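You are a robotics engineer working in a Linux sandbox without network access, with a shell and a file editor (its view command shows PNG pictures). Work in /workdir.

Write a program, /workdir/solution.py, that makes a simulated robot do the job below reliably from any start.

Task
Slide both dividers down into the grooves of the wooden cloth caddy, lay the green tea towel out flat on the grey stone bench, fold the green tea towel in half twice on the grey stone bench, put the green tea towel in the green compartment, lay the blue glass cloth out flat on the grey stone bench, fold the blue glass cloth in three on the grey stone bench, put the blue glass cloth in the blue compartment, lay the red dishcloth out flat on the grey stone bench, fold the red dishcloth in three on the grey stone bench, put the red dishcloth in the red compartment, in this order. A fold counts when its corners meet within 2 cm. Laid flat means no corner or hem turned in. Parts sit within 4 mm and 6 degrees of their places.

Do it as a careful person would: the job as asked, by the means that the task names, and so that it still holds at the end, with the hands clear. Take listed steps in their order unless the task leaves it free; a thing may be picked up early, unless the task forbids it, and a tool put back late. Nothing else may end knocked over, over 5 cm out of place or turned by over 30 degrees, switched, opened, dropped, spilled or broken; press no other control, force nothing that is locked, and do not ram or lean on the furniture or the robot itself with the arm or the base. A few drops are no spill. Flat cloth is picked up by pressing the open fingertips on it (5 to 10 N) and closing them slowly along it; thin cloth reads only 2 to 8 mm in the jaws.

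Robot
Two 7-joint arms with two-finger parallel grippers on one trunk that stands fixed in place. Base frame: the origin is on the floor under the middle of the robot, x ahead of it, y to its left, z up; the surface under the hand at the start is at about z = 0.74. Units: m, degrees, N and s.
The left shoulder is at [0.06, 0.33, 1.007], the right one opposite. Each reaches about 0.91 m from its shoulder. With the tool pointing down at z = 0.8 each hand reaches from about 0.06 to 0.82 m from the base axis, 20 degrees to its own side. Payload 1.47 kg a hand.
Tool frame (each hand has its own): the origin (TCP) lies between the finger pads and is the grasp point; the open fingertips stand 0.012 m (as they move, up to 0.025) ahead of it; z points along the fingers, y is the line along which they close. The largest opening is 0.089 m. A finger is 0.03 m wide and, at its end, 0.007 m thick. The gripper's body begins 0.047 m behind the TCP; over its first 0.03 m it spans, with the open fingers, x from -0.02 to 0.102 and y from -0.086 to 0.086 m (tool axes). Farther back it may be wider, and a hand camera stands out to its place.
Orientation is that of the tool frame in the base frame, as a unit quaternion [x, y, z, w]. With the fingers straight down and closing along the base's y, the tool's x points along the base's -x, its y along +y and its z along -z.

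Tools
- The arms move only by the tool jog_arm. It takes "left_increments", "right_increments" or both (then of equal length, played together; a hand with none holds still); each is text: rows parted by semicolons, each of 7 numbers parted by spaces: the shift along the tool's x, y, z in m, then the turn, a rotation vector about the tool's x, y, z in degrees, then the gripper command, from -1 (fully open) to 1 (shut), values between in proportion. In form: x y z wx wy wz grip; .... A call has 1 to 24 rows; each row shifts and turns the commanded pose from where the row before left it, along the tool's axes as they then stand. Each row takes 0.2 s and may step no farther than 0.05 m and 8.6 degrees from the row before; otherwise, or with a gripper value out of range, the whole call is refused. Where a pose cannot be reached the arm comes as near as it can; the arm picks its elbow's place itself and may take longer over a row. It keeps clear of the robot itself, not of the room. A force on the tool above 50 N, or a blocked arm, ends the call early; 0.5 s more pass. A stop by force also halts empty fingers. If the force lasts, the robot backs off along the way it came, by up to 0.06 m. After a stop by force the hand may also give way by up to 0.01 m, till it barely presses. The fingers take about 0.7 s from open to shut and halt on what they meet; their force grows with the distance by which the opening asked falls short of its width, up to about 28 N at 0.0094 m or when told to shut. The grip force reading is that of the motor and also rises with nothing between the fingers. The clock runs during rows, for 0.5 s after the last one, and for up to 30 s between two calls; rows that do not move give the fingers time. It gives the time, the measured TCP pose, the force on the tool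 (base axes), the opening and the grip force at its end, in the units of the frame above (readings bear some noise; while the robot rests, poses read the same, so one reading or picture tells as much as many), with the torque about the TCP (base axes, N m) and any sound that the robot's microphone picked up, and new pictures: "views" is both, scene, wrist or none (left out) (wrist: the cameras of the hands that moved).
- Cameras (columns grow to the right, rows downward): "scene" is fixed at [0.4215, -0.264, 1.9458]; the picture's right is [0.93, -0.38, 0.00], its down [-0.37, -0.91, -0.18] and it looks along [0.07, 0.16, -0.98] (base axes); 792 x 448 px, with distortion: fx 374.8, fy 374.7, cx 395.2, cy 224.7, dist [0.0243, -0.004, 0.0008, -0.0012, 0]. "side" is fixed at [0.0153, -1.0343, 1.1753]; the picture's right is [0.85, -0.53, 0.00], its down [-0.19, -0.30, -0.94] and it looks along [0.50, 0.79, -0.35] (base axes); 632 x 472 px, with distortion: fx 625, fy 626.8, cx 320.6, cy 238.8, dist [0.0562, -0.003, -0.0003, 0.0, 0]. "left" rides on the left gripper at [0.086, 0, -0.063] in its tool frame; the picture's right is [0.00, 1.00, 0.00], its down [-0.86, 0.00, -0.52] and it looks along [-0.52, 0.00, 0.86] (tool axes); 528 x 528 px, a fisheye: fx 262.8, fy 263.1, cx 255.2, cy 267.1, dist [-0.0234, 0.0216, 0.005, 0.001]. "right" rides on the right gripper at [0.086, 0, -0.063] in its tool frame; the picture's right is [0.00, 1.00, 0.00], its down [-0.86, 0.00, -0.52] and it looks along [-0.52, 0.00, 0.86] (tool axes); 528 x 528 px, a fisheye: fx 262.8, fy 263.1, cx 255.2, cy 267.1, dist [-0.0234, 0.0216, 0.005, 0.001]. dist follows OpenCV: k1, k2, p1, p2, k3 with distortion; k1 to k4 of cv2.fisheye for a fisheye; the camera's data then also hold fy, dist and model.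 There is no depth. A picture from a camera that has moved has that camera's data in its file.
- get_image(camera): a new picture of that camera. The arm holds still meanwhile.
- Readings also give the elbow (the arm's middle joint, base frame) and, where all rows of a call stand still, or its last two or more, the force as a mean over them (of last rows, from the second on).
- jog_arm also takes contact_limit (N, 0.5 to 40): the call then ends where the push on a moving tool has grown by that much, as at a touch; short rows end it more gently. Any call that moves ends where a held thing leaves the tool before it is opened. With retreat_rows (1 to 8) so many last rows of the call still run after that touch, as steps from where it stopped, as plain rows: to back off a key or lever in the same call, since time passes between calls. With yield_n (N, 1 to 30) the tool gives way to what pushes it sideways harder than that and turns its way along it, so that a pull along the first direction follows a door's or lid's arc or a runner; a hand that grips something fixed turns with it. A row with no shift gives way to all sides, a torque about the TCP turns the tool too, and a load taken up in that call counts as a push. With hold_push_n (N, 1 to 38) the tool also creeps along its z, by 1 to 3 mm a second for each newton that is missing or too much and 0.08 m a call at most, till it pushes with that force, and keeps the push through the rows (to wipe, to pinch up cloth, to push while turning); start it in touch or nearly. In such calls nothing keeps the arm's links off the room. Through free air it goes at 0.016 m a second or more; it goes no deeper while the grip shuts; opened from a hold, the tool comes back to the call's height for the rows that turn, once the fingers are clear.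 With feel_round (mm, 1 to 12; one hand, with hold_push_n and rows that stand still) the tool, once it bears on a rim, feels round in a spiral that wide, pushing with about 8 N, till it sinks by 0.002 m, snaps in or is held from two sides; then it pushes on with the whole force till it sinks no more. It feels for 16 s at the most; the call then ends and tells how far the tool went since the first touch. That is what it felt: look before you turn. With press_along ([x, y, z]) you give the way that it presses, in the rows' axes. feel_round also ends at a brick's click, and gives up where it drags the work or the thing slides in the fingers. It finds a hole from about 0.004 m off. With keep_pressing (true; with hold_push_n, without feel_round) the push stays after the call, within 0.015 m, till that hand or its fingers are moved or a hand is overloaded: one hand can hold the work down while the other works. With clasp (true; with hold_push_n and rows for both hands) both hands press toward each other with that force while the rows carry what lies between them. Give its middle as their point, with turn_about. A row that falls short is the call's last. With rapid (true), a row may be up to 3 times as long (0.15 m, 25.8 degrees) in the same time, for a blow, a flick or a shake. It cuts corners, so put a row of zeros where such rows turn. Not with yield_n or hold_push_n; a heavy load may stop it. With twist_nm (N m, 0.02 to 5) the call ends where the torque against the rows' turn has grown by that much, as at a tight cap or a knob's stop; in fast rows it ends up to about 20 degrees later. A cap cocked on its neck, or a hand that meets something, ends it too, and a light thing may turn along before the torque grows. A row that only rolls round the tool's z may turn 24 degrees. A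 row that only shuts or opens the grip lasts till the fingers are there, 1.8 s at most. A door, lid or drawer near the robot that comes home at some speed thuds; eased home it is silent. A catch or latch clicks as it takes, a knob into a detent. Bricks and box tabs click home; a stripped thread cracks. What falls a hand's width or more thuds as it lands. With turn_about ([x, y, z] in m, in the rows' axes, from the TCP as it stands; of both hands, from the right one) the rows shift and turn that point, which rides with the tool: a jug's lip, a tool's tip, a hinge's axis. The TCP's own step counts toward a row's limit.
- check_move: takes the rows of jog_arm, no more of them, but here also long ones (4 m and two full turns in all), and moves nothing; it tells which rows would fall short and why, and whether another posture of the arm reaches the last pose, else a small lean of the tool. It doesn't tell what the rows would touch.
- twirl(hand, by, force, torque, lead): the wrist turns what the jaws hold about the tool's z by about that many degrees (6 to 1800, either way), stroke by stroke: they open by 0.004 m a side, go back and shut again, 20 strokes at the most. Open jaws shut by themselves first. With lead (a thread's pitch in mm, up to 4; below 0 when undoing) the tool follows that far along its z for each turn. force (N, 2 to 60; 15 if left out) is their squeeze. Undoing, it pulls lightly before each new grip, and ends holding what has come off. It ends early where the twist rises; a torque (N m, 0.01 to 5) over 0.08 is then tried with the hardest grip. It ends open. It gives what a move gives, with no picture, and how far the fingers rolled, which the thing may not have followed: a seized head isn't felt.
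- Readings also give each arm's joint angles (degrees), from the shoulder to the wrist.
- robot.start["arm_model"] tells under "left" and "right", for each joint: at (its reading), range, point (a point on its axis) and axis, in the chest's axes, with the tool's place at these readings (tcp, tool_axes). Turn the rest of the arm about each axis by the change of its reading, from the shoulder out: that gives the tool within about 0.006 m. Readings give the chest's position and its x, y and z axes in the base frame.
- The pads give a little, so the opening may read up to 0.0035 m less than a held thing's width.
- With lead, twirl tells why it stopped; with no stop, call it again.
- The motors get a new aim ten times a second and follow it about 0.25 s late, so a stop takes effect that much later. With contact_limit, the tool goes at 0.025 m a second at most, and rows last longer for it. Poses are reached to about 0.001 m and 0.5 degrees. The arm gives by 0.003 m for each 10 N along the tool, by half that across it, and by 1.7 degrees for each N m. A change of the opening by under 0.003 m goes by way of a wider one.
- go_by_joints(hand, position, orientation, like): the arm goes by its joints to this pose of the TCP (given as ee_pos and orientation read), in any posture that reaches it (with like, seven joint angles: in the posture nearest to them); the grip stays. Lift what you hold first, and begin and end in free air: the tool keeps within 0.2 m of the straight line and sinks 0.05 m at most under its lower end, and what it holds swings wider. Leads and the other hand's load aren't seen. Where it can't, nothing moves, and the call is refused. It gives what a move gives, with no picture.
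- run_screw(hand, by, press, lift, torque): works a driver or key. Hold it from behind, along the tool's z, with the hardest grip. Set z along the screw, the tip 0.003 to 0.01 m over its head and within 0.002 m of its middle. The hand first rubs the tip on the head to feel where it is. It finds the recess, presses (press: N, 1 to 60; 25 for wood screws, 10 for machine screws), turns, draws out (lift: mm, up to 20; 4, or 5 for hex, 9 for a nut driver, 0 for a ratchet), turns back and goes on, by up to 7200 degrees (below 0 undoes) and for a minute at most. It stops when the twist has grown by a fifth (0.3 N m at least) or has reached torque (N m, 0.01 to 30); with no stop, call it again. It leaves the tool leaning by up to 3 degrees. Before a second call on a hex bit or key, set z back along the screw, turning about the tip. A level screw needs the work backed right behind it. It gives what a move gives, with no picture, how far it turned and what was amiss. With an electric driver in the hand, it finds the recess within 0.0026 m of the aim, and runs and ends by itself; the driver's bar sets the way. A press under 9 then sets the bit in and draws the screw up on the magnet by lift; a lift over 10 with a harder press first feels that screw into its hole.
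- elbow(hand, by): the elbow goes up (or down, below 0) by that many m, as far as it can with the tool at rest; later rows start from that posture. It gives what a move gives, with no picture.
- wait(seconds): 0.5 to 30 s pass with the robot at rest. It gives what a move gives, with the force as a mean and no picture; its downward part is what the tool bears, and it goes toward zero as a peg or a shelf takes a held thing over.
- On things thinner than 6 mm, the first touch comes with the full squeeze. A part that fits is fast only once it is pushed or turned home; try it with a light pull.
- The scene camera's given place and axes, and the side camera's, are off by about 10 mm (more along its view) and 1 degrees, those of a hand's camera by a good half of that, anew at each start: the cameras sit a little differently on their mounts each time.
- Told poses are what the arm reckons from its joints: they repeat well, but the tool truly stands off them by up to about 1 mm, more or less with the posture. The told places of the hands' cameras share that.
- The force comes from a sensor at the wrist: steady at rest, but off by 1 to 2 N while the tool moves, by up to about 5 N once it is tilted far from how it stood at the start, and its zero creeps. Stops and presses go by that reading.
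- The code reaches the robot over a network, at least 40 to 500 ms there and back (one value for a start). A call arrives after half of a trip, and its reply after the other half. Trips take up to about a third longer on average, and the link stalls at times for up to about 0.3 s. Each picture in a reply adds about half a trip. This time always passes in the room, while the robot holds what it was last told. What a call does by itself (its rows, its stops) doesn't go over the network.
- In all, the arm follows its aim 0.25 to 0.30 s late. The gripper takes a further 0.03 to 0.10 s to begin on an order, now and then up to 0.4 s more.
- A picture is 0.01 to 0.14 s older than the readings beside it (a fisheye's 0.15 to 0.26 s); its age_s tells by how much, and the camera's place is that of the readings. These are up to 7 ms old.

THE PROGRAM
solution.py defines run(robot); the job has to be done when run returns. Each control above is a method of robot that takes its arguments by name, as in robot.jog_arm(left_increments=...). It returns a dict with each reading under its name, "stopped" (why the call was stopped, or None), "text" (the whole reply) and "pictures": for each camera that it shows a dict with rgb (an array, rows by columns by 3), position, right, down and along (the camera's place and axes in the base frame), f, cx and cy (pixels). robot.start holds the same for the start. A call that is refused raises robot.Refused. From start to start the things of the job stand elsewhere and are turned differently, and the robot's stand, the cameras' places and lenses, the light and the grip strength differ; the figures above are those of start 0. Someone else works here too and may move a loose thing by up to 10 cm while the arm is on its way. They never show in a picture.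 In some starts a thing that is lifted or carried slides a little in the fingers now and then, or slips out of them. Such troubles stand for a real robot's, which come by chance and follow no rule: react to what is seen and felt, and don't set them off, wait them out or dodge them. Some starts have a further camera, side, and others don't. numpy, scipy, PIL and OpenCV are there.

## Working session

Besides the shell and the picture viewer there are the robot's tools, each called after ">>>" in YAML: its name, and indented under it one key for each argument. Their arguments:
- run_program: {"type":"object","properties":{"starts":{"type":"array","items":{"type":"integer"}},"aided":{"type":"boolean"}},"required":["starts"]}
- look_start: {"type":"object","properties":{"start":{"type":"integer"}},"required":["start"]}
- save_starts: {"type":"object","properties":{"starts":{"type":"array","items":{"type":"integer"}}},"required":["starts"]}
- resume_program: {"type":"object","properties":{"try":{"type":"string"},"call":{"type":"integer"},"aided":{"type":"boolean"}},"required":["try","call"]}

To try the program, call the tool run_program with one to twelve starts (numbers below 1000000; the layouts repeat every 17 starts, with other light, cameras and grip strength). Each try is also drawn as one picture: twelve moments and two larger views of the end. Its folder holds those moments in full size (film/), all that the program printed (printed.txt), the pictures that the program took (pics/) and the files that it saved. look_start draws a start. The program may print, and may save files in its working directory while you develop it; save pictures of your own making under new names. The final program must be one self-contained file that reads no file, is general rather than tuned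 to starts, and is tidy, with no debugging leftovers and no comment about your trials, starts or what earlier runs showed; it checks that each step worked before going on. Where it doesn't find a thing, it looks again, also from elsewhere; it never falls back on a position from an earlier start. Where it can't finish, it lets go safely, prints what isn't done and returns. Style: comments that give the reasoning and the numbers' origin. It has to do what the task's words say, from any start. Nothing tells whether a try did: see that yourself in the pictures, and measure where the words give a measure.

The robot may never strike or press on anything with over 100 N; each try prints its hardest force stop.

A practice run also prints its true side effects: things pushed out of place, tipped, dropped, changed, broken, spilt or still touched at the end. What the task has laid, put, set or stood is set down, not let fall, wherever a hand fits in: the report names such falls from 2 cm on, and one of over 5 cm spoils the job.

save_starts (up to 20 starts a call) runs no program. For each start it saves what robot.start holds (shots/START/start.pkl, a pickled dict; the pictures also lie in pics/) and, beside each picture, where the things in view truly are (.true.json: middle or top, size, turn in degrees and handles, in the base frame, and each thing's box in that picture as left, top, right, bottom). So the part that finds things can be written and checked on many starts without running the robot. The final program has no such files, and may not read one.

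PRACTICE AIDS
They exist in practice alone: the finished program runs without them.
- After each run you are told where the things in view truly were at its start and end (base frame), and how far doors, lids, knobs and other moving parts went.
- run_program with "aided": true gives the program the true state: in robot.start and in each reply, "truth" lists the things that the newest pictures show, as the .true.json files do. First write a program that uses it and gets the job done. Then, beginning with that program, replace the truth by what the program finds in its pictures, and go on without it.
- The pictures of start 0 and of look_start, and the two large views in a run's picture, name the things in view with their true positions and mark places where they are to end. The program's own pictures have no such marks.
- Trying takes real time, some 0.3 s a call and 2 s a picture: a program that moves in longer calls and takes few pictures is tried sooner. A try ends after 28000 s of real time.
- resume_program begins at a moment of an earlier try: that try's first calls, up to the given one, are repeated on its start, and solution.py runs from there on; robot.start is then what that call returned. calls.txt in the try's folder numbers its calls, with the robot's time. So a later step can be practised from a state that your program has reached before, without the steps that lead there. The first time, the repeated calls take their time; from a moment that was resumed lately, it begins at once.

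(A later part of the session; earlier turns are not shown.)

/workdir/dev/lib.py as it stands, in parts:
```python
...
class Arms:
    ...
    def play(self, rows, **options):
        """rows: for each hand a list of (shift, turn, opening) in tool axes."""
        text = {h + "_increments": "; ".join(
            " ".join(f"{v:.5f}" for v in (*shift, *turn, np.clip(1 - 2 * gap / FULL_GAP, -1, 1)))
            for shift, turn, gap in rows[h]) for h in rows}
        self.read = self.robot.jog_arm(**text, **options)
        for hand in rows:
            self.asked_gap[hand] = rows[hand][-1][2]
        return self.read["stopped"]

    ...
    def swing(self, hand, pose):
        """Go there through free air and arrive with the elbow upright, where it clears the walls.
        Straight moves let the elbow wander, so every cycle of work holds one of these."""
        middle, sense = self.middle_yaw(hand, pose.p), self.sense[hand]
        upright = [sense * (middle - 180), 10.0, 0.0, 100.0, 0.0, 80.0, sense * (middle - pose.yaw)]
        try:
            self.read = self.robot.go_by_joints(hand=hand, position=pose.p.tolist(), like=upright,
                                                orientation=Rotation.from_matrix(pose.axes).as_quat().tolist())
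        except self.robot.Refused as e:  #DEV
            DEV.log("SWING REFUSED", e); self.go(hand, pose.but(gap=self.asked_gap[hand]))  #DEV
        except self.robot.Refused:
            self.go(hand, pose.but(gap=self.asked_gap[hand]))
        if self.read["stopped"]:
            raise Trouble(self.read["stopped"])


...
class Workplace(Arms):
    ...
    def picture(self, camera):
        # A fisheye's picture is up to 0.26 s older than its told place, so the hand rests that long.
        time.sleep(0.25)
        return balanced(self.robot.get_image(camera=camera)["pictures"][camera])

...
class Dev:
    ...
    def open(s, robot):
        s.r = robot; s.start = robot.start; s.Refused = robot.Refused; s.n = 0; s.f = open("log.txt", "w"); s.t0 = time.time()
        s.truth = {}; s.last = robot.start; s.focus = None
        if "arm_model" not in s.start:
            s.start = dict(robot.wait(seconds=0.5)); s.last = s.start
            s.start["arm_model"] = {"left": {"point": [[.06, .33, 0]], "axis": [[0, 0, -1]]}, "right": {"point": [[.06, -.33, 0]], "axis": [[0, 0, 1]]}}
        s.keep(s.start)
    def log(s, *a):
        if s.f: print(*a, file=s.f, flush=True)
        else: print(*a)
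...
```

>>> run_program:
  starts: [17,18,19,20,21,22,23,24,25,26,27,28]
  aided: true

```text
start 17: the program ran to its end; ended at 143 s after 100 calls; force stops 1, the hardest at 66 N; side effects: none; picture: runs/007_start17/film.png
truly, at the start (base frame, m): wooden cloth caddy middle [0.546, -0.203, 0.765], turned -163.0 degrees; caddy divider middle [0.486, -0.534, 0.766], turned -7.0 degrees; caddy divider middle [0.48, -0.578, 0.766], turned -7.0 degrees; green tea towel middle [0.763, 0.301, 0.764], its own corners [[0.704, 0.357, 0.743], [0.692, 0.221, 0.741], [0.823, 0.194, 0.78], [0.837, 0.417, 0.741]], 24% lying open; grey stone bench top [0.562, -0.4, 0.74], turned -90.0 degrees; green compartment top [0.58, -0.317, 0.745], turned -163.0 degrees; blue glass cloth middle [0.341, 0.208, 0.757], its own corners [[0.416, 0.229, 0.741], [0.42, 0.175, 0.761], [0.259, 0.141, 0.732], [0.378, 0.173, 0.763]], 28% lying open; blue compartment top [0.538, -0.175, 0.745], turned -163.0 degrees; red dishcloth middle [0.529, 0.288, 0.757], its own corners [[0.539, 0.296, 0.741], [0.503, 0.258, 0.741], [0.513, 0.356, 0.755], [0.588, 0.328, 0.741]], 21% lying open; red compartment top [0.504, -0.061, 0.745], turned -163.0 degrees
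truly, at the end (base frame, m): wooden cloth caddy middle [0.546, -0.203, 0.765], turned -163.0 degrees; caddy divider middle [0.486, -0.534, 0.766], turned -7.0 degrees; caddy divider middle [0.48, -0.578, 0.766], turned -7.0 degrees; green tea towel middle [0.763, 0.301, 0.764], its own corners [[0.704, 0.357, 0.743], [0.692, 0.221, 0.741], [0.823, 0.194, 0.78], [0.837, 0.417, 0.741]], 24% lying open; grey stone bench top [0.562, -0.4, 0.74], turned -90.0 degrees; green compartment top [0.58, -0.317, 0.745], turned -163.0 degrees; blue glass cloth middle [0.341, 0.208, 0.757], its own corners [[0.416, 0.229, 0.741], [0.42, 0.175, 0.761], [0.259, 0.141, 0.732], [0.378, 0.173, 0.763]], 28% lying open; blue compartment top [0.538, -0.175, 0.745], turned -163.0 degrees; red dishcloth middle [0.529, 0.288, 0.757], its own corners [[0.539, 0.296, 0.741], [0.503, 0.258, 0.741], [0.513, 0.356, 0.755], [0.588, 0.328, 0.741]], 21% lying open; red compartment top [0.504, -0.061, 0.745], turned -163.0 degrees
:
  File "solution.py", line 798, in run
    try: main(DEV)
         ~~~~^^^^^
  File "solution.py", line 805, in main
    w=Workplace(robot); w.survey(); Dividers(w).set_both()
                                    ~~~~~~~~~~~~~~~~~~~~^^
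  File "solution.py", line 661, in set_both
    raise Trouble("a divider would not stay in its groove")
<run_path>.Trouble: a divider would not stay in its groove

start 18: the program ran to its end; ended at 53 s after 35 calls; force stops 1, the hardest at 52 N; side effects: none; picture: runs/007_start18/film.png
truly, at the start (base frame, m): wooden cloth caddy middle [0.595, -0.265, 0.765], turned 76.0 degrees; caddy divider middle [0.586, -0.548, 0.766], turned 5.0 degrees; caddy divider middle [0.59, -0.592, 0.766], turned 5.0 degrees; green tea towel middle [0.837, 0.264, 0.765], its own corners [[0.737, 0.308, 0.741], [0.782, 0.184, 0.741], [0.878, 0.181, 0.743], [0.867, 0.36, 0.753]], 22% lying open; grey stone bench top [0.612, -0.4, 0.74], turned -90.0 degrees; green compartment top [0.479, -0.237, 0.745], turned 76.0 degrees; blue glass cloth middle [0.405, 0.259, 0.758], its own corners [[0.474, 0.296, 0.741], [0.473, 0.211, 0.741], [0.319, 0.181, 0.741], [0.45, 0.27, 0.767]], 27% lying open; blue compartment top [0.622, -0.272, 0.745], turned 76.0 degrees; red dishcloth middle [0.582, 0.325, 0.755], its own corners [[0.579, 0.332, 0.741], [0.631, 0.251, 0.759], [0.476, 0.242, 0.741], [0.53, 0.45, 0.741]], 45% lying open; red compartment top [0.738, -0.3, 0.745], turned 76.0 degrees
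truly, at the end (base frame, m): wooden cloth caddy middle [0.595, -0.265, 0.765], turned 76.0 degrees; caddy divider middle [0.586, -0.548, 0.766], turned 5.0 degrees; caddy divider middle [0.59, -0.592, 0.766], turned 5.0 degrees; green tea towel middle [0.837, 0.264, 0.765], its own corners [[0.737, 0.308, 0.741], [0.782, 0.184, 0.741], [0.878, 0.181, 0.743], [0.867, 0.36, 0.753]], 22% lying open; grey stone bench top [0.612, -0.4, 0.74], turned -90.0 degrees; green compartment top [0.479, -0.237, 0.745], turned 76.0 degrees; blue glass cloth middle [0.405, 0.259, 0.758], its own corners [[0.474, 0.296, 0.741], [0.473, 0.211, 0.741], [0.319, 0.181, 0.741], [0.45, 0.27, 0.767]], 27% lying open; blue compartment top [0.622, -0.272, 0.745], turned 76.0 degrees; red dishcloth middle [0.582, 0.325, 0.755], its own corners [[0.579, 0.332, 0.741], [0.631, 0.251, 0.759], [0.476, 0.242, 0.741], [0.53, 0.45, 0.741]], 45% lying open; red compartment top [0.738, -0.3, 0.745], turned 76.0 degrees
eturn self.move(*({hand: pose} for pose in poses), **options)
           ~~~~~~~~~^^^^^^^^^^^^^^^^^^^^^^^^^^^^^^^^^^^^^^^^^^^^^^
  File "solution.py", line 192, in move
    raise Trouble(stopped)
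<run_path>.Trouble: stopped in row 4 (left hand): the force on the tool passed its limit at 52 N (the readings are from after the stop) (hand on the other arm); the commanded pose is now the measured one

start 19: the program ran to its end; ended at 78 s after 54 calls; force stops 1, the hardest at 57 N; side effects: linen divider0 is still touched; picture: runs/007_start19/film.png
truly, at the start (base frame, m): wooden cloth caddy middle [0.461, -0.295, 0.765], turned 90.0 degrees; caddy divider middle [0.52, -0.55, 0.766], turned 12.0 degrees; caddy divider middle [0.529, -0.593, 0.766], turned 12.0 degrees; green tea towel middle [0.717, 0.273, 0.762], its own corners [[0.648, 0.321, 0.743], [0.676, 0.197, 0.741], [0.795, 0.207, 0.742], [0.762, 0.397, 0.741]], 23% lying open; grey stone bench top [0.512, -0.4, 0.74], turned -90.0 degrees; green compartment top [0.342, -0.295, 0.745], turned 90.0 degrees; blue glass cloth middle [0.308, 0.249, 0.758], its own corners [[0.37, 0.306, 0.741], [0.386, 0.256, 0.747], [0.249, 0.162, 0.741], [0.334, 0.256, 0.772]], 26% lying open; blue compartment top [0.49, -0.295, 0.745], turned 90.0 degrees; red dishcloth middle [0.471, 0.232, 0.755], its own corners [[0.48, 0.26, 0.741], [0.53, 0.171, 0.759], [0.366, 0.251, 0.779], [0.49, 0.352, 0.741]], 38% lying open; red compartment top [0.609, -0.296, 0.745], turned 90.0 degrees
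truly, at the end (base frame, m): wooden cloth caddy middle [0.461, -0.295, 0.765], turned 90.0 degrees; caddy divider middle [0.431, -0.299, 0.811], turned 90.0 degrees; caddy divider middle [0.53, -0.594, 0.766], turned 13.0 degrees; green tea towel middle [0.717, 0.273, 0.762], its own corners [[0.648, 0.321, 0.743], [0.676, 0.197, 0.741], [0.795, 0.207, 0.742], [0.762, 0.397, 0.741]], 23% lying open; grey stone bench top [0.512, -0.4, 0.74], turned -90.0 degrees; green compartment top [0.342, -0.294, 0.745], turned 90.0 degrees; blue glass cloth middle [0.308, 0.249, 0.758], its own corners [[0.37, 0.306, 0.741], [0.386, 0.256, 0.747], [0.249, 0.162, 0.741], [0.334, 0.256, 0.772]], 26% lying open; blue compartment top [0.49, -0.295, 0.745], turned 90.0 degrees; red dishcloth middle [0.471, 0.232, 0.755], its own corners [[0.48, 0.26, 0.741], [0.53, 0.171, 0.759], [0.366, 0.251, 0.779], [0.49, 0.352, 0.741]], 38% lying open; red compartment top [0.609, -0.296, 0.745], turned 90.0 degrees; pink tray middle [0.525, -0.572, 0.749], turned -77.0 degrees
y", line 798, in run
    try: main(DEV)
         ~~~~^^^^^
  File "solution.py", line 805, in main
    w=Workplace(robot); w.survey(); Dividers(w).set_both()
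                                    ~~~~~~~~~~~~~~~~~~~~^^
  File "solution.py", line 656, in set_both
    DEV.log("TROUBLE", trouble); assert not self.holding()  #DEV
                                        ^^^^^^^^^^^^^^^^^^
AssertionError

start 20: the program ran to its end; ended at 88 s after 52 calls; force stops 1, the hardest at 52 N; side effects: linen divider0 is still touched; picture: runs/007_start20/film.png
truly, at the start (base frame, m): wooden cloth caddy middle [0.539, -0.272, 0.765], turned -99.0 degrees; caddy divider middle [0.508, -0.55, 0.766], turned -5.0 degrees; caddy divider middle [0.504, -0.594, 0.766], turned -5.0 degrees; green tea towel middle [0.714, 0.261, 0.763], its own corners [[0.647, 0.316, 0.741], [0.677, 0.18, 0.741], [0.743, 0.218, 0.752], [0.753, 0.372, 0.742]], 21% lying open; grey stone bench top [0.512, -0.4, 0.74], turned -90.0 degrees; green compartment top [0.657, -0.291, 0.745], turned -99.0 degrees; blue glass cloth middle [0.283, 0.278, 0.757], its own corners [[0.347, 0.325, 0.741], [0.383, 0.277, 0.756], [0.248, 0.159, 0.743], [0.284, 0.267, 0.766]], 32% lying open; blue compartment top [0.511, -0.267, 0.745], turned -99.0 degrees; red dishcloth middle [0.467, 0.277, 0.757], its own corners [[0.469, 0.296, 0.741], [0.544, 0.195, 0.749], [0.459, 0.266, 0.788], [0.427, 0.405, 0.741]], 39% lying open; red compartment top [0.394, -0.248, 0.745], turned -99.0 degrees
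truly, at the end (base frame, m): wooden cloth caddy middle [0.538, -0.273, 0.765], turned -100.0 degrees; caddy divider middle [0.57, -0.272, 0.79], turned 80.0 degrees; caddy divider middle [0.504, -0.593, 0.766], turned -5.0 degrees; green tea towel middle [0.714, 0.261, 0.763], its own corners [[0.647, 0.316, 0.741], [0.677, 0.18, 0.741], [0.743, 0.218, 0.752], [0.753, 0.372, 0.742]], 21% lying open; grey stone bench top [0.512, -0.4, 0.74], turned -90.0 degrees; green compartment top [0.655, -0.293, 0.745], turned -100.0 degrees; blue glass cloth middle [0.283, 0.278, 0.757], its own corners [[0.347, 0.325, 0.741], [0.383, 0.277, 0.756], [0.248, 0.159, 0.743], [0.284, 0.267, 0.766]], 32% lying open; blue compartment top [0.51, -0.269, 0.745], turned -100.0 degrees; red dishcloth middle [0.467, 0.277, 0.757], its own corners [[0.469, 0.296, 0.741], [0.544, 0.195, 0.749], [0.459, 0.266, 0.788], [0.427, 0.405, 0.741]], 39% lying open; red compartment top [0.392, -0.249, 0.745], turned -100.0 degrees; pink tray middle [0.507, -0.571, 0.749], turned -95.0 degrees
y", line 798, in run
    try: main(DEV)
         ~~~~^^^^^
  File "solution.py", line 805, in main
    w=Workplace(robot); w.survey(); Dividers(w).set_both()
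                                    ~~~~~~~~~~~~~~~~~~~~^^
  File "solution.py", line 656, in set_both
    DEV.log("TROUBLE", trouble); assert not self.holding()  #DEV
                                        ^^^^^^^^^^^^^^^^^^
AssertionError

start 21: the program ran to its end; ended at 119 s after 72 calls; force stops 2, the hardest at 76 N; side effects: linen divider0 is still touched; picture: runs/007_start21/film.png
truly, at the start (base frame, m): wooden cloth caddy middle [0.514, -0.204, 0.765], turned -96.0 degrees; caddy divider middle [0.446, -0.486, 0.766], turned -17.0 degrees; caddy divider middle [0.433, -0.528, 0.766], turned -17.0 degrees; green tea towel middle [0.715, 0.341, 0.763], its own corners [[0.653, 0.382, 0.741], [0.676, 0.249, 0.741], [0.752, 0.361, 0.803], [0.71, 0.458, 0.742]], 23% lying open; grey stone bench top [0.512, -0.35, 0.74], turned -90.0 degrees; green compartment top [0.632, -0.216, 0.745], turned -96.0 degrees; blue glass cloth middle [0.307, 0.288, 0.757], its own corners [[0.38, 0.331, 0.741], [0.399, 0.271, 0.756], [0.244, 0.196, 0.741], [0.3, 0.298, 0.792]], 30% lying open; blue compartment top [0.486, -0.201, 0.745], turned -96.0 degrees; red dishcloth middle [0.468, 0.406, 0.755], its own corners [[0.479, 0.438, 0.741], [0.536, 0.312, 0.747], [0.414, 0.352, 0.753], [0.451, 0.536, 0.741]], 37% lying open; red compartment top [0.367, -0.189, 0.745], turned -96.0 degrees; pink tray middle [0.439, -0.507, 0.749], turned -107.0 degrees
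truly, at the end (base frame, m): wooden cloth caddy middle [0.512, -0.203, 0.765], turned -96.0 degrees; caddy divider middle [0.544, -0.206, 0.79], turned -95.0 degrees; caddy divider middle [0.432, -0.53, 0.766], turned -17.0 degrees; green tea towel middle [0.715, 0.341, 0.763], its own corners [[0.653, 0.382, 0.741], [0.676, 0.249, 0.741], [0.752, 0.361, 0.803], [0.71, 0.458, 0.742]], 23% lying open; grey stone bench top [0.512, -0.35, 0.74], turned -90.0 degrees; green compartment top [0.631, -0.215, 0.745], turned -96.0 degrees; blue glass cloth middle [0.307, 0.288, 0.757], its own corners [[0.38, 0.331, 0.741], [0.399, 0.271, 0.756], [0.244, 0.196, 0.741], [0.3, 0.298, 0.792]], 30% lying open; blue compartment top [0.484, -0.2, 0.745], turned -96.0 degrees; red dishcloth middle [0.468, 0.406, 0.755], its own corners [[0.479, 0.438, 0.741], [0.536, 0.312, 0.747], [0.414, 0.352, 0.753], [0.451, 0.536, 0.741]], 37% lying open; red compartment top [0.366, -0.188, 0.745], turned -96.0 degrees; pink tray middle [0.439, -0.509, 0.749], turned -107.0 degrees
y", line 798, in run
    try: main(DEV)
         ~~~~^^^^^
  File "solution.py", line 805, in main
    w=Workplace(robot); w.survey(); Dividers(w).set_both()
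                                    ~~~~~~~~~~~~~~~~~~~~^^
  File "solution.py", line 656, in set_both
    DEV.log("TROUBLE", trouble); assert not self.holding()  #DEV
                                        ^^^^^^^^^^^^^^^^^^
AssertionError

start 22: the program ran to its end; ended at 86 s after 51 calls; force stops 0; side effects: linen divider0 is still touched; picture: runs/007_start22/film.png
truly, at the start (base frame, m): wooden cloth caddy middle [0.522, -0.198, 0.765], turned 106.0 degrees; caddy divider middle [0.533, -0.502, 0.766], turned -19.0 degrees; caddy divider middle [0.518, -0.544, 0.766], turned -19.0 degrees; green tea towel middle [0.721, 0.4, 0.76], its own corners [[0.648, 0.442, 0.741], [0.69, 0.303, 0.741], [0.733, 0.479, 0.76], [0.728, 0.557, 0.741]], 27% lying open; grey stone bench top [0.512, -0.35, 0.74], turned -90.0 degrees; green compartment top [0.408, -0.231, 0.745], turned 106.0 degrees; blue glass cloth middle [0.279, 0.34, 0.755], its own corners [[0.365, 0.368, 0.746], [0.378, 0.306, 0.757], [0.219, 0.259, 0.706], [0.281, 0.345, 0.792]], 31% lying open; blue compartment top [0.549, -0.19, 0.745], turned 106.0 degrees; red dishcloth middle [0.471, 0.318, 0.757], its own corners [[0.473, 0.344, 0.741], [0.531, 0.257, 0.756], [0.381, 0.288, 0.741], [0.437, 0.415, 0.741]], 32% lying open; red compartment top [0.664, -0.158, 0.745], turned 106.0 degrees
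truly, at the end (base frame, m): wooden cloth caddy middle [0.521, -0.202, 0.765], turned 107.0 degrees; caddy divider middle [0.494, -0.212, 0.805], turned -75.0 degrees; caddy divider middle [0.518, -0.544, 0.766], turned -19.0 degrees; green tea towel middle [0.721, 0.4, 0.76], its own corners [[0.648, 0.442, 0.741], [0.69, 0.303, 0.741], [0.733, 0.479, 0.76], [0.728, 0.557, 0.741]], 27% lying open; grey stone bench top [0.512, -0.35, 0.74], turned -90.0 degrees; green compartment top [0.406, -0.235, 0.745], turned 107.0 degrees; blue glass cloth middle [0.279, 0.34, 0.755], its own corners [[0.365, 0.368, 0.746], [0.378, 0.306, 0.757], [0.219, 0.259, 0.706], [0.281, 0.345, 0.792]], 31% lying open; blue compartment top [0.548, -0.193, 0.745], turned 107.0 degrees; red dishcloth middle [0.471, 0.318, 0.757], its own corners [[0.473, 0.344, 0.741], [0.531, 0.257, 0.756], [0.381, 0.288, 0.741], [0.437, 0.415, 0.741]], 32% lying open; red compartment top [0.662, -0.16, 0.745], turned 107.0 degrees; pink tray middle [0.526, -0.523, 0.749], turned -109.0 degrees
y", line 798, in run
    try: main(DEV)
         ~~~~^^^^^
  File "solution.py", line 805, in main
    w=Workplace(robot); w.survey(); Dividers(w).set_both()
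                                    ~~~~~~~~~~~~~~~~~~~~^^
  File "solution.py", line 656, in set_both
    DEV.log("TROUBLE", trouble); assert not self.holding()  #DEV
                                        ^^^^^^^^^^^^^^^^^^
AssertionError

start 23: the program ran to its end; ended at 110 s after 70 calls; force stops 0; side effects: none; picture: runs/007_start23/film.png
truly, at the start (base frame, m): wooden cloth caddy middle [0.544, -0.365, 0.765], turned -95.0 degrees; caddy divider middle [0.508, -0.602, 0.766], turned -5.0 degrees; caddy divider middle [0.504, -0.646, 0.766], turned -5.0 degrees; green tea towel middle [0.768, 0.199, 0.765], its own corners [[0.683, 0.252, 0.741], [0.722, 0.14, 0.741], [0.815, 0.123, 0.823], [0.811, 0.316, 0.747]], 22% lying open; grey stone bench top [0.562, -0.45, 0.74], turned -90.0 degrees; green compartment top [0.662, -0.375, 0.745], turned -95.0 degrees; blue glass cloth middle [0.326, 0.271, 0.748], its own corners [[0.412, 0.311, 0.753], [0.428, 0.25, 0.761], [0.278, 0.172, 0.741], [0.223, 0.301, 0.682]], 37% lying open; blue compartment top [0.515, -0.363, 0.745], turned -95.0 degrees; red dishcloth middle [0.533, 0.182, 0.757], its own corners [[0.525, 0.192, 0.741], [0.592, 0.088, 0.744], [0.539, 0.206, 0.777], [0.531, 0.306, 0.741]], 35% lying open; red compartment top [0.396, -0.353, 0.745], turned -95.0 degrees; pink tray middle [0.506, -0.624, 0.749], turned -95.0 degrees
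truly, at the end (base frame, m): wooden cloth caddy middle [0.544, -0.365, 0.765], turned -95.0 degrees; caddy divider middle [0.508, -0.602, 0.766], turned -5.0 degrees; caddy divider middle [0.504, -0.646, 0.766], turned -5.0 degrees; green tea towel middle [0.768, 0.199, 0.765], its own corners [[0.683, 0.252, 0.741], [0.722, 0.14, 0.741], [0.815, 0.123, 0.823], [0.811, 0.316, 0.747]], 22% lying open; grey stone bench top [0.562, -0.45, 0.74], turned -90.0 degrees; green compartment top [0.662, -0.375, 0.745], turned -95.0 degrees; blue glass cloth middle [0.326, 0.271, 0.748], its own corners [[0.412, 0.311, 0.753], [0.428, 0.25, 0.761], [0.278, 0.172, 0.741], [0.223, 0.301, 0.682]], 37% lying open; blue compartment top [0.515, -0.363, 0.745], turned -95.0 degrees; red dishcloth middle [0.533, 0.182, 0.757], its own corners [[0.525, 0.192, 0.741], [0.592, 0.088, 0.744], [0.539, 0.206, 0.777], [0.531, 0.306, 0.741]], 35% lying open; red compartment top [0.396, -0.353, 0.745], turned -95.0 degrees; pink tray middle [0.506, -0.624, 0.749], turned -95.0 degrees
:
  File "solution.py", line 798, in run
    try: main(DEV)
         ~~~~^^^^^
  File "solution.py", line 805, in main
    w=Workplace(robot); w.survey(); Dividers(w).set_both()
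                                    ~~~~~~~~~~~~~~~~~~~~^^
  File "solution.py", line 661, in set_both
    raise Trouble("a divider would not stay in its groove")
<run_path>.Trouble: a divider would not stay in its groove

start 24: the program ran to its end; ended at 120 s after 72 calls; force stops 0; side effects: linen divider1 is still touched; picture: runs/007_start24/film.png
truly, at the start (base frame, m): wooden cloth caddy middle [0.525, -0.223, 0.765], turned 73.0 degrees; caddy divider middle [0.42, -0.539, 0.766], turned -5.0 degrees; caddy divider middle [0.416, -0.583, 0.766], turned -5.0 degrees; green tea towel middle [0.716, 0.271, 0.763], its own corners [[0.631, 0.304, 0.741], [0.667, 0.175, 0.745], [0.755, 0.291, 0.757], [0.718, 0.426, 0.742]], 26% lying open; grey stone bench top [0.512, -0.4, 0.74], turned -90.0 degrees; green compartment top [0.411, -0.189, 0.745], turned 73.0 degrees; blue glass cloth middle [0.299, 0.246, 0.764], its own corners [[0.349, 0.293, 0.741], [0.395, 0.249, 0.742], [0.252, 0.137, 0.746], [0.318, 0.241, 0.77]], 30% lying open; blue compartment top [0.552, -0.232, 0.745], turned 73.0 degrees; red dishcloth middle [0.479, 0.288, 0.757], its own corners [[0.489, 0.296, 0.741], [0.453, 0.258, 0.741], [0.463, 0.356, 0.755], [0.538, 0.328, 0.741]], 21% lying open; red compartment top [0.666, -0.267, 0.745], turned 73.0 degrees
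truly, at the end (base frame, m): wooden cloth caddy middle [0.525, -0.224, 0.765], turned 73.0 degrees; caddy divider middle [0.496, -0.214, 0.767], turned 73.0 degrees; caddy divider middle [0.609, -0.251, 0.79], turned 73.0 degrees; green tea towel middle [0.716, 0.271, 0.763], its own corners [[0.631, 0.304, 0.741], [0.667, 0.175, 0.745], [0.755, 0.291, 0.757], [0.718, 0.426, 0.742]], 26% lying open; grey stone bench top [0.512, -0.4, 0.74], turned -90.0 degrees; green compartment top [0.411, -0.189, 0.745], turned 73.0 degrees; blue glass cloth middle [0.299, 0.246, 0.764], its own corners [[0.349, 0.293, 0.741], [0.395, 0.249, 0.742], [0.252, 0.137, 0.746], [0.318, 0.241, 0.77]], 30% lying open; blue compartment top [0.552, -0.233, 0.745], turned 73.0 degrees; red dishcloth middle [0.479, 0.288, 0.757], its own corners [[0.489, 0.296, 0.741], [0.453, 0.258, 0.741], [0.463, 0.356, 0.755], [0.538, 0.328, 0.741]], 21% lying open; red compartment top [0.666, -0.269, 0.745], turned 73.0 degrees; pink tray middle [0.418, -0.561, 0.749], turned -95.0 degrees
y", line 798, in run
    try: main(DEV)
         ~~~~^^^^^
  File "solution.py", line 805, in main
    w=Workplace(robot); w.survey(); Dividers(w).set_both()
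                                    ~~~~~~~~~~~~~~~~~~~~^^
  File "solution.py", line 656, in set_both
    DEV.log("TROUBLE", trouble); assert not self.holding()  #DEV
                                        ^^^^^^^^^^^^^^^^^^
AssertionError

start 25: the program ran to its end; ended at 56 s after 36 calls; force stops 1, the hardest at 75 N; side effects: none; picture: runs/007_start25/film.png
truly, at the start (base frame, m): wooden cloth caddy middle [0.544, -0.26, 0.765], turned -95.0 degrees; caddy divider middle [0.535, -0.541, 0.766], turned 0.0 degrees; caddy divider middle [0.535, -0.585, 0.766], turned 0.0 degrees; green tea towel middle [0.726, 0.265, 0.762], its own corners [[0.664, 0.303, 0.741], [0.693, 0.19, 0.741], [0.723, 0.202, 0.774], [0.781, 0.394, 0.741]], 23% lying open; grey stone bench top [0.512, -0.4, 0.74], turned -90.0 degrees; green compartment top [0.663, -0.269, 0.745], turned -95.0 degrees; blue glass cloth middle [0.248, 0.3, 0.718], its own corners [[0.358, 0.332, 0.741], [0.313, 0.187, 0.741], [0.177, 0.248, 0.609], [0.205, 0.31, 0.693]], 44% lying open; blue compartment top [0.516, -0.258, 0.745], turned -95.0 degrees; red dishcloth middle [0.5, 0.317, 0.758], its own corners [[0.555, 0.347, 0.741], [0.544, 0.228, 0.764], [0.45, 0.257, 0.741], [0.449, 0.41, 0.742]], 33% lying open; red compartment top [0.397, -0.248, 0.745], turned -95.0 degrees; pink tray middle [0.535, -0.563, 0.749], turned -90.0 degrees
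truly, at the end (base frame, m): wooden cloth caddy middle [0.544, -0.26, 0.765], turned -95.0 degrees; caddy divider middle [0.535, -0.541, 0.766], turned 0.0 degrees; caddy divider middle [0.535, -0.585, 0.766], turned 0.0 degrees; green tea towel middle [0.726, 0.265, 0.762], its own corners [[0.664, 0.303, 0.741], [0.693, 0.19, 0.741], [0.723, 0.202, 0.774], [0.781, 0.394, 0.741]], 23% lying open; grey stone bench top [0.512, -0.4, 0.74], turned -90.0 degrees; green compartment top [0.663, -0.269, 0.745], turned -95.0 degrees; blue glass cloth middle [0.248, 0.3, 0.718], its own corners [[0.358, 0.332, 0.741], [0.313, 0.187, 0.741], [0.177, 0.248, 0.609], [0.205, 0.31, 0.693]], 44% lying open; blue compartment top [0.516, -0.258, 0.745], turned -95.0 degrees; red dishcloth middle [0.5, 0.317, 0.758], its own corners [[0.555, 0.347, 0.741], [0.544, 0.228, 0.764], [0.45, 0.257, 0.741], [0.449, 0.41, 0.742]], 33% lying open; red compartment top [0.397, -0.248, 0.745], turned -95.0 degrees
eturn self.move(*({hand: pose} for pose in poses), **options)
           ~~~~~~~~~^^^^^^^^^^^^^^^^^^^^^^^^^^^^^^^^^^^^^^^^^^^^^^
  File "solution.py", line 192, in move
    raise Trouble(stopped)
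<run_path>.Trouble: stopped in row 4 (left hand): the force on the tool passed its limit at 75 N (the readings are from after the stop) (hand on the other arm); the commanded pose is now the measured one

start 26: the program ran to its end; ended at 49 s after 26 calls; force stops 1, the hardest at 50 N; side effects: none; picture: runs/007_start26/film.png
truly, at the start (base frame, m): wooden cloth caddy middle [0.573, -0.252, 0.765], turned 100.0 degrees; caddy divider middle [0.514, -0.501, 0.766], turned 1.0 degrees; caddy divider middle [0.514, -0.545, 0.766], turned 1.0 degrees; green tea towel middle [0.69, 0.319, 0.76], its own corners [[0.761, 0.329, 0.741], [0.648, 0.342, 0.741], [0.67, 0.244, 0.755], [0.745, 0.229, 0.743]], 17% lying open; grey stone bench top [0.562, -0.35, 0.74], turned -90.0 degrees; green compartment top [0.455, -0.272, 0.745], turned 100.0 degrees; blue glass cloth middle [0.343, 0.323, 0.756], its own corners [[0.402, 0.389, 0.744], [0.439, 0.344, 0.759], [0.309, 0.227, 0.741], [0.333, 0.343, 0.781]], 32% lying open; blue compartment top [0.601, -0.247, 0.745], turned 100.0 degrees; red dishcloth middle [0.529, 0.338, 0.757], its own corners [[0.539, 0.346, 0.741], [0.503, 0.308, 0.741], [0.513, 0.406, 0.755], [0.588, 0.378, 0.741]], 21% lying open; red compartment top [0.718, -0.227, 0.745], turned 100.0 degrees
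truly, at the end (base frame, m): wooden cloth caddy middle [0.573, -0.252, 0.765], turned 100.0 degrees; caddy divider middle [0.514, -0.501, 0.766], turned 1.0 degrees; caddy divider middle [0.514, -0.545, 0.766], turned 1.0 degrees; green tea towel middle [0.69, 0.319, 0.76], its own corners [[0.761, 0.329, 0.741], [0.648, 0.342, 0.741], [0.67, 0.244, 0.755], [0.745, 0.229, 0.743]], 17% lying open; grey stone bench top [0.562, -0.35, 0.74], turned -90.0 degrees; green compartment top [0.455, -0.272, 0.745], turned 100.0 degrees; blue glass cloth middle [0.343, 0.323, 0.756], its own corners [[0.402, 0.389, 0.744], [0.439, 0.344, 0.759], [0.309, 0.227, 0.741], [0.333, 0.343, 0.781]], 32% lying open; blue compartment top [0.601, -0.247, 0.745], turned 100.0 degrees; red dishcloth middle [0.529, 0.338, 0.757], its own corners [[0.539, 0.346, 0.741], [0.503, 0.308, 0.741], [0.513, 0.406, 0.755], [0.588, 0.378, 0.741]], 21% lying open; red compartment top [0.718, -0.227, 0.745], turned 100.0 degrees
, line 196, in go
    return self.move(*({hand: pose} for pose in poses), **options)
           ~~~~~~~~~^^^^^^^^^^^^^^^^^^^^^^^^^^^^^^^^^^^^^^^^^^^^^^
  File "solution.py", line 192, in move
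    raise Trouble(stopped)
<run_path>.Trouble: stopped in row 4 (right hand): the force on the tool passed its limit at 50 N (the readings are from after the stop); the commanded pose is now the measured one

start 27: the program ran to its end; ended at 111 s after 64 calls; force stops 5, the hardest at 70 N; side effects: none; picture: runs/007_start27/film.png
truly, at the start (base frame, m): wooden cloth caddy middle [0.528, -0.267, 0.765], turned -91.0 degrees; caddy divider middle [0.478, -0.5, 0.766], turned 8.0 degrees; caddy divider middle [0.484, -0.543, 0.766], turned 8.0 degrees; green tea towel middle [0.708, 0.344, 0.765], its own corners [[0.629, 0.327, 0.753], [0.699, 0.239, 0.741], [0.798, 0.291, 0.764], [0.687, 0.476, 0.741]], 25% lying open; grey stone bench top [0.512, -0.35, 0.74], turned -90.0 degrees; green compartment top [0.647, -0.268, 0.745], turned -91.0 degrees; blue glass cloth middle [0.308, 0.288, 0.759], its own corners [[0.363, 0.333, 0.741], [0.393, 0.284, 0.762], [0.251, 0.199, 0.741], [0.341, 0.277, 0.762]], 26% lying open; blue compartment top [0.5, -0.266, 0.745], turned -91.0 degrees; red dishcloth middle [0.476, 0.328, 0.757], its own corners [[0.466, 0.343, 0.741], [0.529, 0.261, 0.753], [0.413, 0.277, 0.741], [0.43, 0.446, 0.742]], 33% lying open; red compartment top [0.381, -0.265, 0.745], turned -91.0 degrees
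truly, at the end (base frame, m): wooden cloth caddy middle [0.528, -0.267, 0.765], turned -91.0 degrees; caddy divider middle [0.478, -0.5, 0.766], turned 8.0 degrees; caddy divider middle [0.484, -0.543, 0.766], turned 8.0 degrees; green tea towel middle [0.708, 0.344, 0.765], its own corners [[0.629, 0.327, 0.753], [0.699, 0.239, 0.741], [0.798, 0.291, 0.764], [0.687, 0.476, 0.741]], 25% lying open; grey stone bench top [0.512, -0.35, 0.74], turned -90.0 degrees; green compartment top [0.647, -0.268, 0.745], turned -91.0 degrees; blue glass cloth middle [0.308, 0.288, 0.759], its own corners [[0.363, 0.333, 0.741], [0.393, 0.284, 0.762], [0.251, 0.199, 0.741], [0.341, 0.277, 0.762]], 26% lying open; blue compartment top [0.5, -0.266, 0.745], turned -91.0 degrees; red dishcloth middle [0.476, 0.328, 0.757], its own corners [[0.466, 0.343, 0.741], [0.529, 0.261, 0.753], [0.413, 0.277, 0.741], [0.43, 0.446, 0.742]], 33% lying open; red compartment top [0.381, -0.265, 0.745], turned -91.0 degrees; pink tray middle [0.481, -0.522, 0.749], turned -82.0 degrees
:
  File "solution.py", line 798, in run
    try: main(DEV)
         ~~~~^^^^^
  File "solution.py", line 805, in main
    w=Workplace(robot); w.survey(); Dividers(w).set_both()
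                                    ~~~~~~~~~~~~~~~~~~~~^^
  File "solution.py", line 661, in set_both
    raise Trouble("a divider would not stay in its groove")
<run_path>.Trouble: a divider would not stay in its groove

start 28: the program ran to its end; ended at 114 s after 69 calls; force stops 0; side effects: none; picture: runs/007_start28/film.png
truly, at the start (base frame, m): wooden cloth caddy middle [0.618, -0.291, 0.765], turned -90.0 degrees; caddy divider middle [0.547, -0.499, 0.766], turned -1.0 degrees; caddy divider middle [0.547, -0.543, 0.766], turned -1.0 degrees; green tea towel middle [0.804, 0.331, 0.766], its own corners [[0.748, 0.381, 0.751], [0.775, 0.25, 0.741], [0.856, 0.322, 0.79], [0.812, 0.484, 0.742]], 23% lying open; grey stone bench top [0.612, -0.35, 0.74], turned -90.0 degrees; green compartment top [0.737, -0.292, 0.745], turned -90.0 degrees; blue glass cloth middle [0.391, 0.319, 0.758], its own corners [[0.465, 0.354, 0.741], [0.493, 0.304, 0.754], [0.314, 0.243, 0.734], [0.399, 0.318, 0.783]], 28% lying open; blue compartment top [0.59, -0.291, 0.745], turned -90.0 degrees; red dishcloth middle [0.579, 0.338, 0.757], its own corners [[0.589, 0.346, 0.741], [0.553, 0.308, 0.741], [0.563, 0.406, 0.755], [0.638, 0.378, 0.741]], 21% lying open; red compartment top [0.471, -0.291, 0.745], turned -90.0 degrees; pink tray middle [0.547, -0.521, 0.749], turned -91.0 degrees
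truly, at the end (base frame, m): wooden cloth caddy middle [0.618, -0.291, 0.765], turned -90.0 degrees; caddy divider middle [0.649, -0.292, 0.767], turned -90.0 degrees; caddy divider middle [0.531, -0.291, 0.767], turned -90.0 degrees; green tea towel middle [0.804, 0.331, 0.766], its own corners [[0.748, 0.381, 0.751], [0.775, 0.25, 0.741], [0.856, 0.322, 0.79], [0.812, 0.484, 0.742]], 23% lying open; grey stone bench top [0.612, -0.35, 0.74], turned -90.0 degrees; green compartment top [0.737, -0.292, 0.745], turned -90.0 degrees; blue glass cloth middle [0.391, 0.319, 0.758], its own corners [[0.465, 0.354, 0.741], [0.493, 0.304, 0.754], [0.314, 0.243, 0.734], [0.399, 0.318, 0.783]], 28% lying open; blue compartment top [0.59, -0.291, 0.745], turned -90.0 degrees; red dishcloth middle [0.579, 0.338, 0.757], its own corners [[0.589, 0.346, 0.741], [0.553, 0.308, 0.741], [0.563, 0.406, 0.755], [0.638, 0.378, 0.741]], 21% lying open; red compartment top [0.471, -0.291, 0.745], turned -90.0 degrees; pink tray middle [0.547, -0.52, 0.749], turned -91.0 degrees
```

```bash
cd /workdir/dev && cat > lg.py <<'E'
import sys,re
# compact log viewer: lg.py run start from to
t=open(f'/workdir/runs/{int(sys.argv[1]):03d}_start{sys.argv[2]}/log.txt').read()
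a,b=(int(x) for x in (sys.argv[3:5] or (0,99999)))
for blk in re.split(r'\n(?=#\d)',t):
    m=re.match(r'#(\d+)',blk)
    if m and a<=int(m.group(1))<=b:
        blk=re.sub(r", 'like'.*?\}","}",blk); blk=re.sub(r"'position': \[.*?\]","",blk); blk=re.sub(r'(\d\.\d{4})\d+',r'\1',blk)
        blk=re.sub(r'real \d+/\d+ ','',blk).replace('_increments','').replace("'","").replace('jog_arm','J').replace('go_by_joints','G').replace('get_image','I')
        blk=blk.replace('the force on the tool changed by as much as was asked','touch').replace('; the commanded pose is now the measured one','').replace('(the readings are from after the stop)','')
        if '-v' not in sys.argv: blk=re.sub(r' elb \[.*?\] \[.*?\]','',blk); blk=re.sub(r' T \[.*?\]','',blk)
        blk=blk.split('Traceback')[0]
        print(re.sub(r'\s+',' ',blk.replace('\n',' | ').replace(', ',',')))
E
python3 lg.py 7 17 20 36; echo; python3 lg.py 7 18 20 35 | cut -c1-260; echo;  python3 lg.py 7 20 30 52 | cut -c1-260
```

```text
#20 J {right: 4} sim 42.1 | r [0.539,-0.161,0.9896] F [0.6,-0.1,-0.2] gap 0.0888 0.1
#21 I {camera: right} sim 42.1 | spot caddy [ 0.5462 -0.2026] 196.4436 0.85 | fit caddy [ 0.5464 -0.2029 196.3973 0.0059 -0.0003 0.005 0.2298 -0.6394 -0.0296] n [ 98. 180.] median miss 0.132 | fit caddy [ 0.5462 -0.2026 196.4436 -0.0056 0.0038 0.0051 -0.9582 0.2492 -0.263 ] n [118. 319.] median miss 0.231 | bench 0.2730 0.8430 0.5480
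#22 I {camera: right} sim 42.1 | spot tray [0.484 0.272] 42.0 0.29 | SWING REFUSED it found no way there; nothing moved
#23 J {right: 16} sim 48.2 | r [0.4578,0.2402,1.0122] F [2.3,-8.5,0.6] gap 0.0888 0.1
#24 I {camera: right} sim 48.2 | spot tray [0.464 0.27 ] 21.0 0.23 | SWING REFUSED it found no way there; nothing moved
#25 J {right: 3} sim 50.3 | r [0.4475,0.2438,1.0097] F [7.4,-19.7,-0.8] gap 0.0876 0.0 | ! right hand out of reach,approached as far as the arm can: row 2 (row 2: the arm would meet the other arm; short by 0.004 m and 3.0 degrees)
#26 I {camera: right} sim 50.3 | spot tray [0.468 0.268] 24.0 0.25 | TROUBLE no divider stands in the tray
#27 J {right: 10} sim 53.8 | r [0.4829,-0.1798,1.0153] F [-0.1,-0.1,-0.3] gap 0.0888 0.0
#28 I {camera: right} sim 53.8 | spot caddy [ 0.5462 -0.2026] 196.4436 0.92 | fit caddy [ 0.546 -0.2022 196.4283 0.0059 -0.0003 0.005 0.2298 -0.6394 -0.0296] n [102. 246.] median miss 0.103 | seated? None | fit divider [ 0.5498 -0.1187] 196.07 ends -0.1785 0.1450 | seated? [-0.0272 0.0087] | SWING REFUSED it found no way there; nothing moved
#29 J {right: 10} sim 57.7 | r [0.4407,0.2422,1.0091] F [3.7,-22.2,0.5] gap 0.0884 0.1
#30 I {camera: right} sim 57.7 | spot tray [0.502 0.272] 33.0 0.25 | SWING REFUSED it found no way there; nothing moved
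#31 J {right: 2} sim 59.6 | r [0.4444,0.2452,1.0093] F [2.0,-22.3,0.0] gap 0.0884 0.0 | ! right hand out of reach,approached as far as the arm can: row 1 (row 1: the arm would meet the other arm; short by 0.008 m and 3.0 degrees)
#32 I {camera: right} sim 59.6 | spot tray [0.5 0.27] 33.0 0.24 | TROUBLE no divider stands in the tray
#33 J {right: 10} sim 63.9 | r [0.4879,-0.1804,1.0302] F [0.0,-0.1,-0.2] gap 0.0888 0.1
#34 I {camera: right} sim 63.9 | spot caddy [ 0.5462 -0.2026] 196.4436 0.93 | fit caddy [ 0.5461 -0.2024 196.4331 0.0059 -0.0003 0.005 0.2298 -0.6394 -0.0296] n [102. 246.] median miss 0.098 | seated? None | fit divider [ 0.5275 -0.1249] 196.15 ends -0.1144 0.1445 | seated? [-0.004 0.0084] | SWING REFUSED it found no way there; nothing moved
#35 J {right: 9} sim 67.7 | r [0.469,0.2409,1.0117] F [-3.9,-22.3,1.8] gap 0.0864 0.1
#36 I {camera: right} sim 67.7 | spot tray [0.522 0.292] 24.0 0.24 | SWING REFUSED it found no way there; nothing moved

#20 J {right: 4} sim 39.2 | r [0.5854,-0.2248,0.9904] F [-0.1,0.5,-0.2] gap 0.0888 0.0
#21 I {camera: right} sim 39.2 | spot caddy [ 0.593 -0.2649] 76.4098 0.91 | fit caddy [ 0.5928 -0.2648 76.4302 -0.0005 -0.007 0.0016 -0.46 -0.0888 -0.1144] n [ 95. 244.] median miss 0.149 | fit caddy [ 0.593 -0.2649 76.4099 0.0036 0.004 0.0042 0.2007 0.4823 -0
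#22 I {camera: right} sim 39.2 | spot tray [0.544 0.356] 72.0 0.43 | SWING REFUSED it found no way there; nothing moved
#23 J {right: 23} sim 46.1 | r [0.5469,0.2992,1.0142] F [12.0,-29.5,5.3] gap 0.0888 0.1
#24 I {camera: right} sim 46.1 | spot tray [0.578 0.342] 138.0 0.25 | SWING REFUSED it found no way there; nothing moved
#25 J {right: 16} sim 48.1 | r [0.5434,0.3162,1.0091] F [11.1,-18.6,1.3] gap 0.0888 0.0 | ! right hand out of reach,approached as far as the arm can: row 4 (row 4: the arm would meet the other arm; short by 0.004 m and 7.0 degrees)
#26 I {camera: right} sim 48.1 | spot tray [0.576 0.352] 126.0 0.25 | SWING REFUSED it found no way there; nothing moved
#27 J {right: 15} sim 49.6 | r [0.5432,0.316,1.009] F [10.5,-18.8,1.2] gap 0.0888 0.1 | ! right hand out of reach,approached as far as the arm can: row 1 (row 1: the arm would meet the other arm; short by 0.004 m and 7.0 degrees)
#28 I {camera: right} sim 49.6 | spot tray [0.544 0.38 ] 132.0 0.25 | SWING REFUSED it found no way there; nothing moved
#29 J {right: 14} sim 51.0 | r [0.5432,0.316,1.009] F [10.7,-18.6,1.3] gap 0.0888 0.1 | ! right hand out of reach,approached as far as the arm can: row 1 (row 1: the arm would meet the other arm; short by 0.006 m and 7.0 degrees)
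#30 I {camera: right} sim 51.0 | spot tray [0.53 0.384] 138.0 0.24 | TROUBLE the tray with the dividers was not found
#31 J {right: 14} sim 52.8 STOP stopped in row 4 (left hand): the force on the tool passed its limit at 52 N (hand on the other arm) | r [0.5352,0.2502,1.0067] F [1.7,3.4,0.4] gap 0.0888 0.0 | ! stops so far: 1,the hardest at 52 N | 

#30 J {right: 1} sim 55.0 | r [0.4646,-0.5449,0.9898] F [-0.4,-0.4,0.2] gap 0.0888 0.0 | ! stops so far: 1,the hardest at 52 N
#31 I {camera: right} sim 55.0 | fit divider [ 0.5072 -0.549 ] 174.58 ends -0.1434 0.1425
#32 J {right: 4} sim 57.8 | r [0.5068,-0.5503,0.8232] F [-0.1,0.1,0.2] gap 0.0304 0.1 | ! stops so far: 1,the hardest at 52 N
#33 J {right: 1,contact_limit: 4} sim 60.0 | r [0.5071,-0.5486,0.7835] F [-0.3,0.2,0.2] gap 0.03 0.0 | ! stops so far: 1,the hardest at 52 N
#34 J {right: 1} sim 61.4 | r [0.5071,-0.5486,0.7834] F [0.0,0.0,0.3] gap 0.0048 25.9 | ! stops so far: 1,the hardest at 52 N
#35 J {right: 4} sim 62.9 | r [0.5073,-0.5486,0.8425] F [-0.3,0.0,-0.7] gap 0.0048 26.1 | ! stops so far: 1,the hardest at 52 N
#36 J {right: 11} sim 65.8 | r [0.5679,-0.2758,0.8436] F [0.0,-0.3,-0.3] gap 0.0048 26.1 | ! stops so far: 1,the hardest at 52 N
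#37 I {camera: right} sim 65.8 | spot caddy [ 0.5385 -0.2668] 260.6677 0.74 | fit caddy [ 0.5387 -0.2705 260.5997 0.0001 -0.0017 0.0045 0.3851 0.2914 -0.0472] n [ 36. 141.] median miss 0.133
#38 J {right: 1} sim 67.3 | r [0.569,-0.2757,0.8343] F [-0.2,0.1,-0.1] gap 0.0048 27.2 | ! stops so far: 1,the hardest at 52 N
#39 J {right: 2,contact_limit: 6} sim 69.6 STOP stopped in row 2 (right hand): touch; the commanded pose now lies on the rows line,as far along as the tool got | r [0.5695,-0.2766,0.8055] F [0.3,0.1,0.6] gap 0.0048 26.8 | ! stops so far: 1,the hardest at 52 N 
#40 J {right: 1} sim 70.5 | r [0.568,-0.2774,0.8344] F [1.5,-0.2,-0.7] gap 0.0053 26.7 | ! stops so far: 1,the hardest at 52 N
#41 J {right: 2,contact_limit: 6} sim 72.7 STOP stopped in row 2 (right hand): touch; the commanded pose now lies on the rows line,as far along as the tool got | r [0.5682,-0.2769,0.8056] F [1.2,-0.1,0.6] gap 0.0053 26.8 | ! stops so far: 1,the hardest at 52 N
#42 J {right: 1} sim 73.6 | r [0.5683,-0.2734,0.8335] F [-0.4,0.1,-0.3] gap 0.0048 26.3 | ! stops so far: 1,the hardest at 52 N
#43 J {right: 2,contact_limit: 6} sim 75.7 STOP stopped in row 2 (right hand): touch; the commanded pose now lies on the rows line,as far along as the tool got | r [0.5696,-0.2707,0.8079] F [0.0,-0.1,0.0] gap 0.0053 26.0 | ! stops so far: 1,the hardest at 52 N
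#44 J {right: 1} sim 76.6 | r [0.569,-0.2758,0.8331] F [-0.2,0.0,-0.2] gap 0.0048 26.0 | ! stops so far: 1,the hardest at 52 N
#45 J {right: 2,contact_limit: 6} sim 78.8 STOP stopped in row 2 (right hand): touch; the commanded pose now lies on the rows line,as far along as the tool got | r [0.5701,-0.2757,0.8056] F [-0.6,0.2,0.7] gap 0.0048 26.0 | ! stops so far: 1,the hardest at 52 N
#46 J {right: 1} sim 79.7 | r [0.5672,-0.2759,0.8334] F [0.9,-0.1,-0.7] gap 0.0053 26.0 | ! stops so far: 1,the hardest at 52 N
#47 J {right: 2,contact_limit: 6} sim 81.9 STOP stopped in row 2 (right hand): touch; the commanded pose now lies on the rows line,as far along as the tool got | r [0.5674,-0.2748,0.8057] F [2.2,0.3,0.8] gap 0.0053 26.1 | ! stops so far: 1,the hardest at 52 N 
#48 J {right: 1} sim 82.8 | r [0.5674,-0.2799,0.8341] F [1.7,0.2,-0.6] gap 0.0053 26.8 | ! stops so far: 1,the hardest at 52 N
#49 J {right: 2,contact_limit: 6} sim 84.9 STOP stopped in row 2 (right hand): touch; the commanded pose now lies on the rows line,as far along as the tool got | r [0.5679,-0.278,0.8062] F [0.5,2.5,-0.8] gap 0.0053 26.4 | ! stops so far: 1,the hardest at 52 N 
#50 J {right: 1} sim 85.9 | r [0.5689,-0.2751,0.8342] F [-0.3,0.1,-0.3] gap 0.0048 26.4 | ! stops so far: 1,the hardest at 52 N
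#51 J {right: 2,contact_limit: 6} sim 88.2 STOP stopped in row 2 (right hand): touch; the commanded pose now lies on the rows line,as far along as the tool got | r [0.5695,-0.273,0.8058] F [-0.3,-0.7,1.4] gap 0.0048 26.1 | ! stops so far: 1,the hardest at 52 N
```

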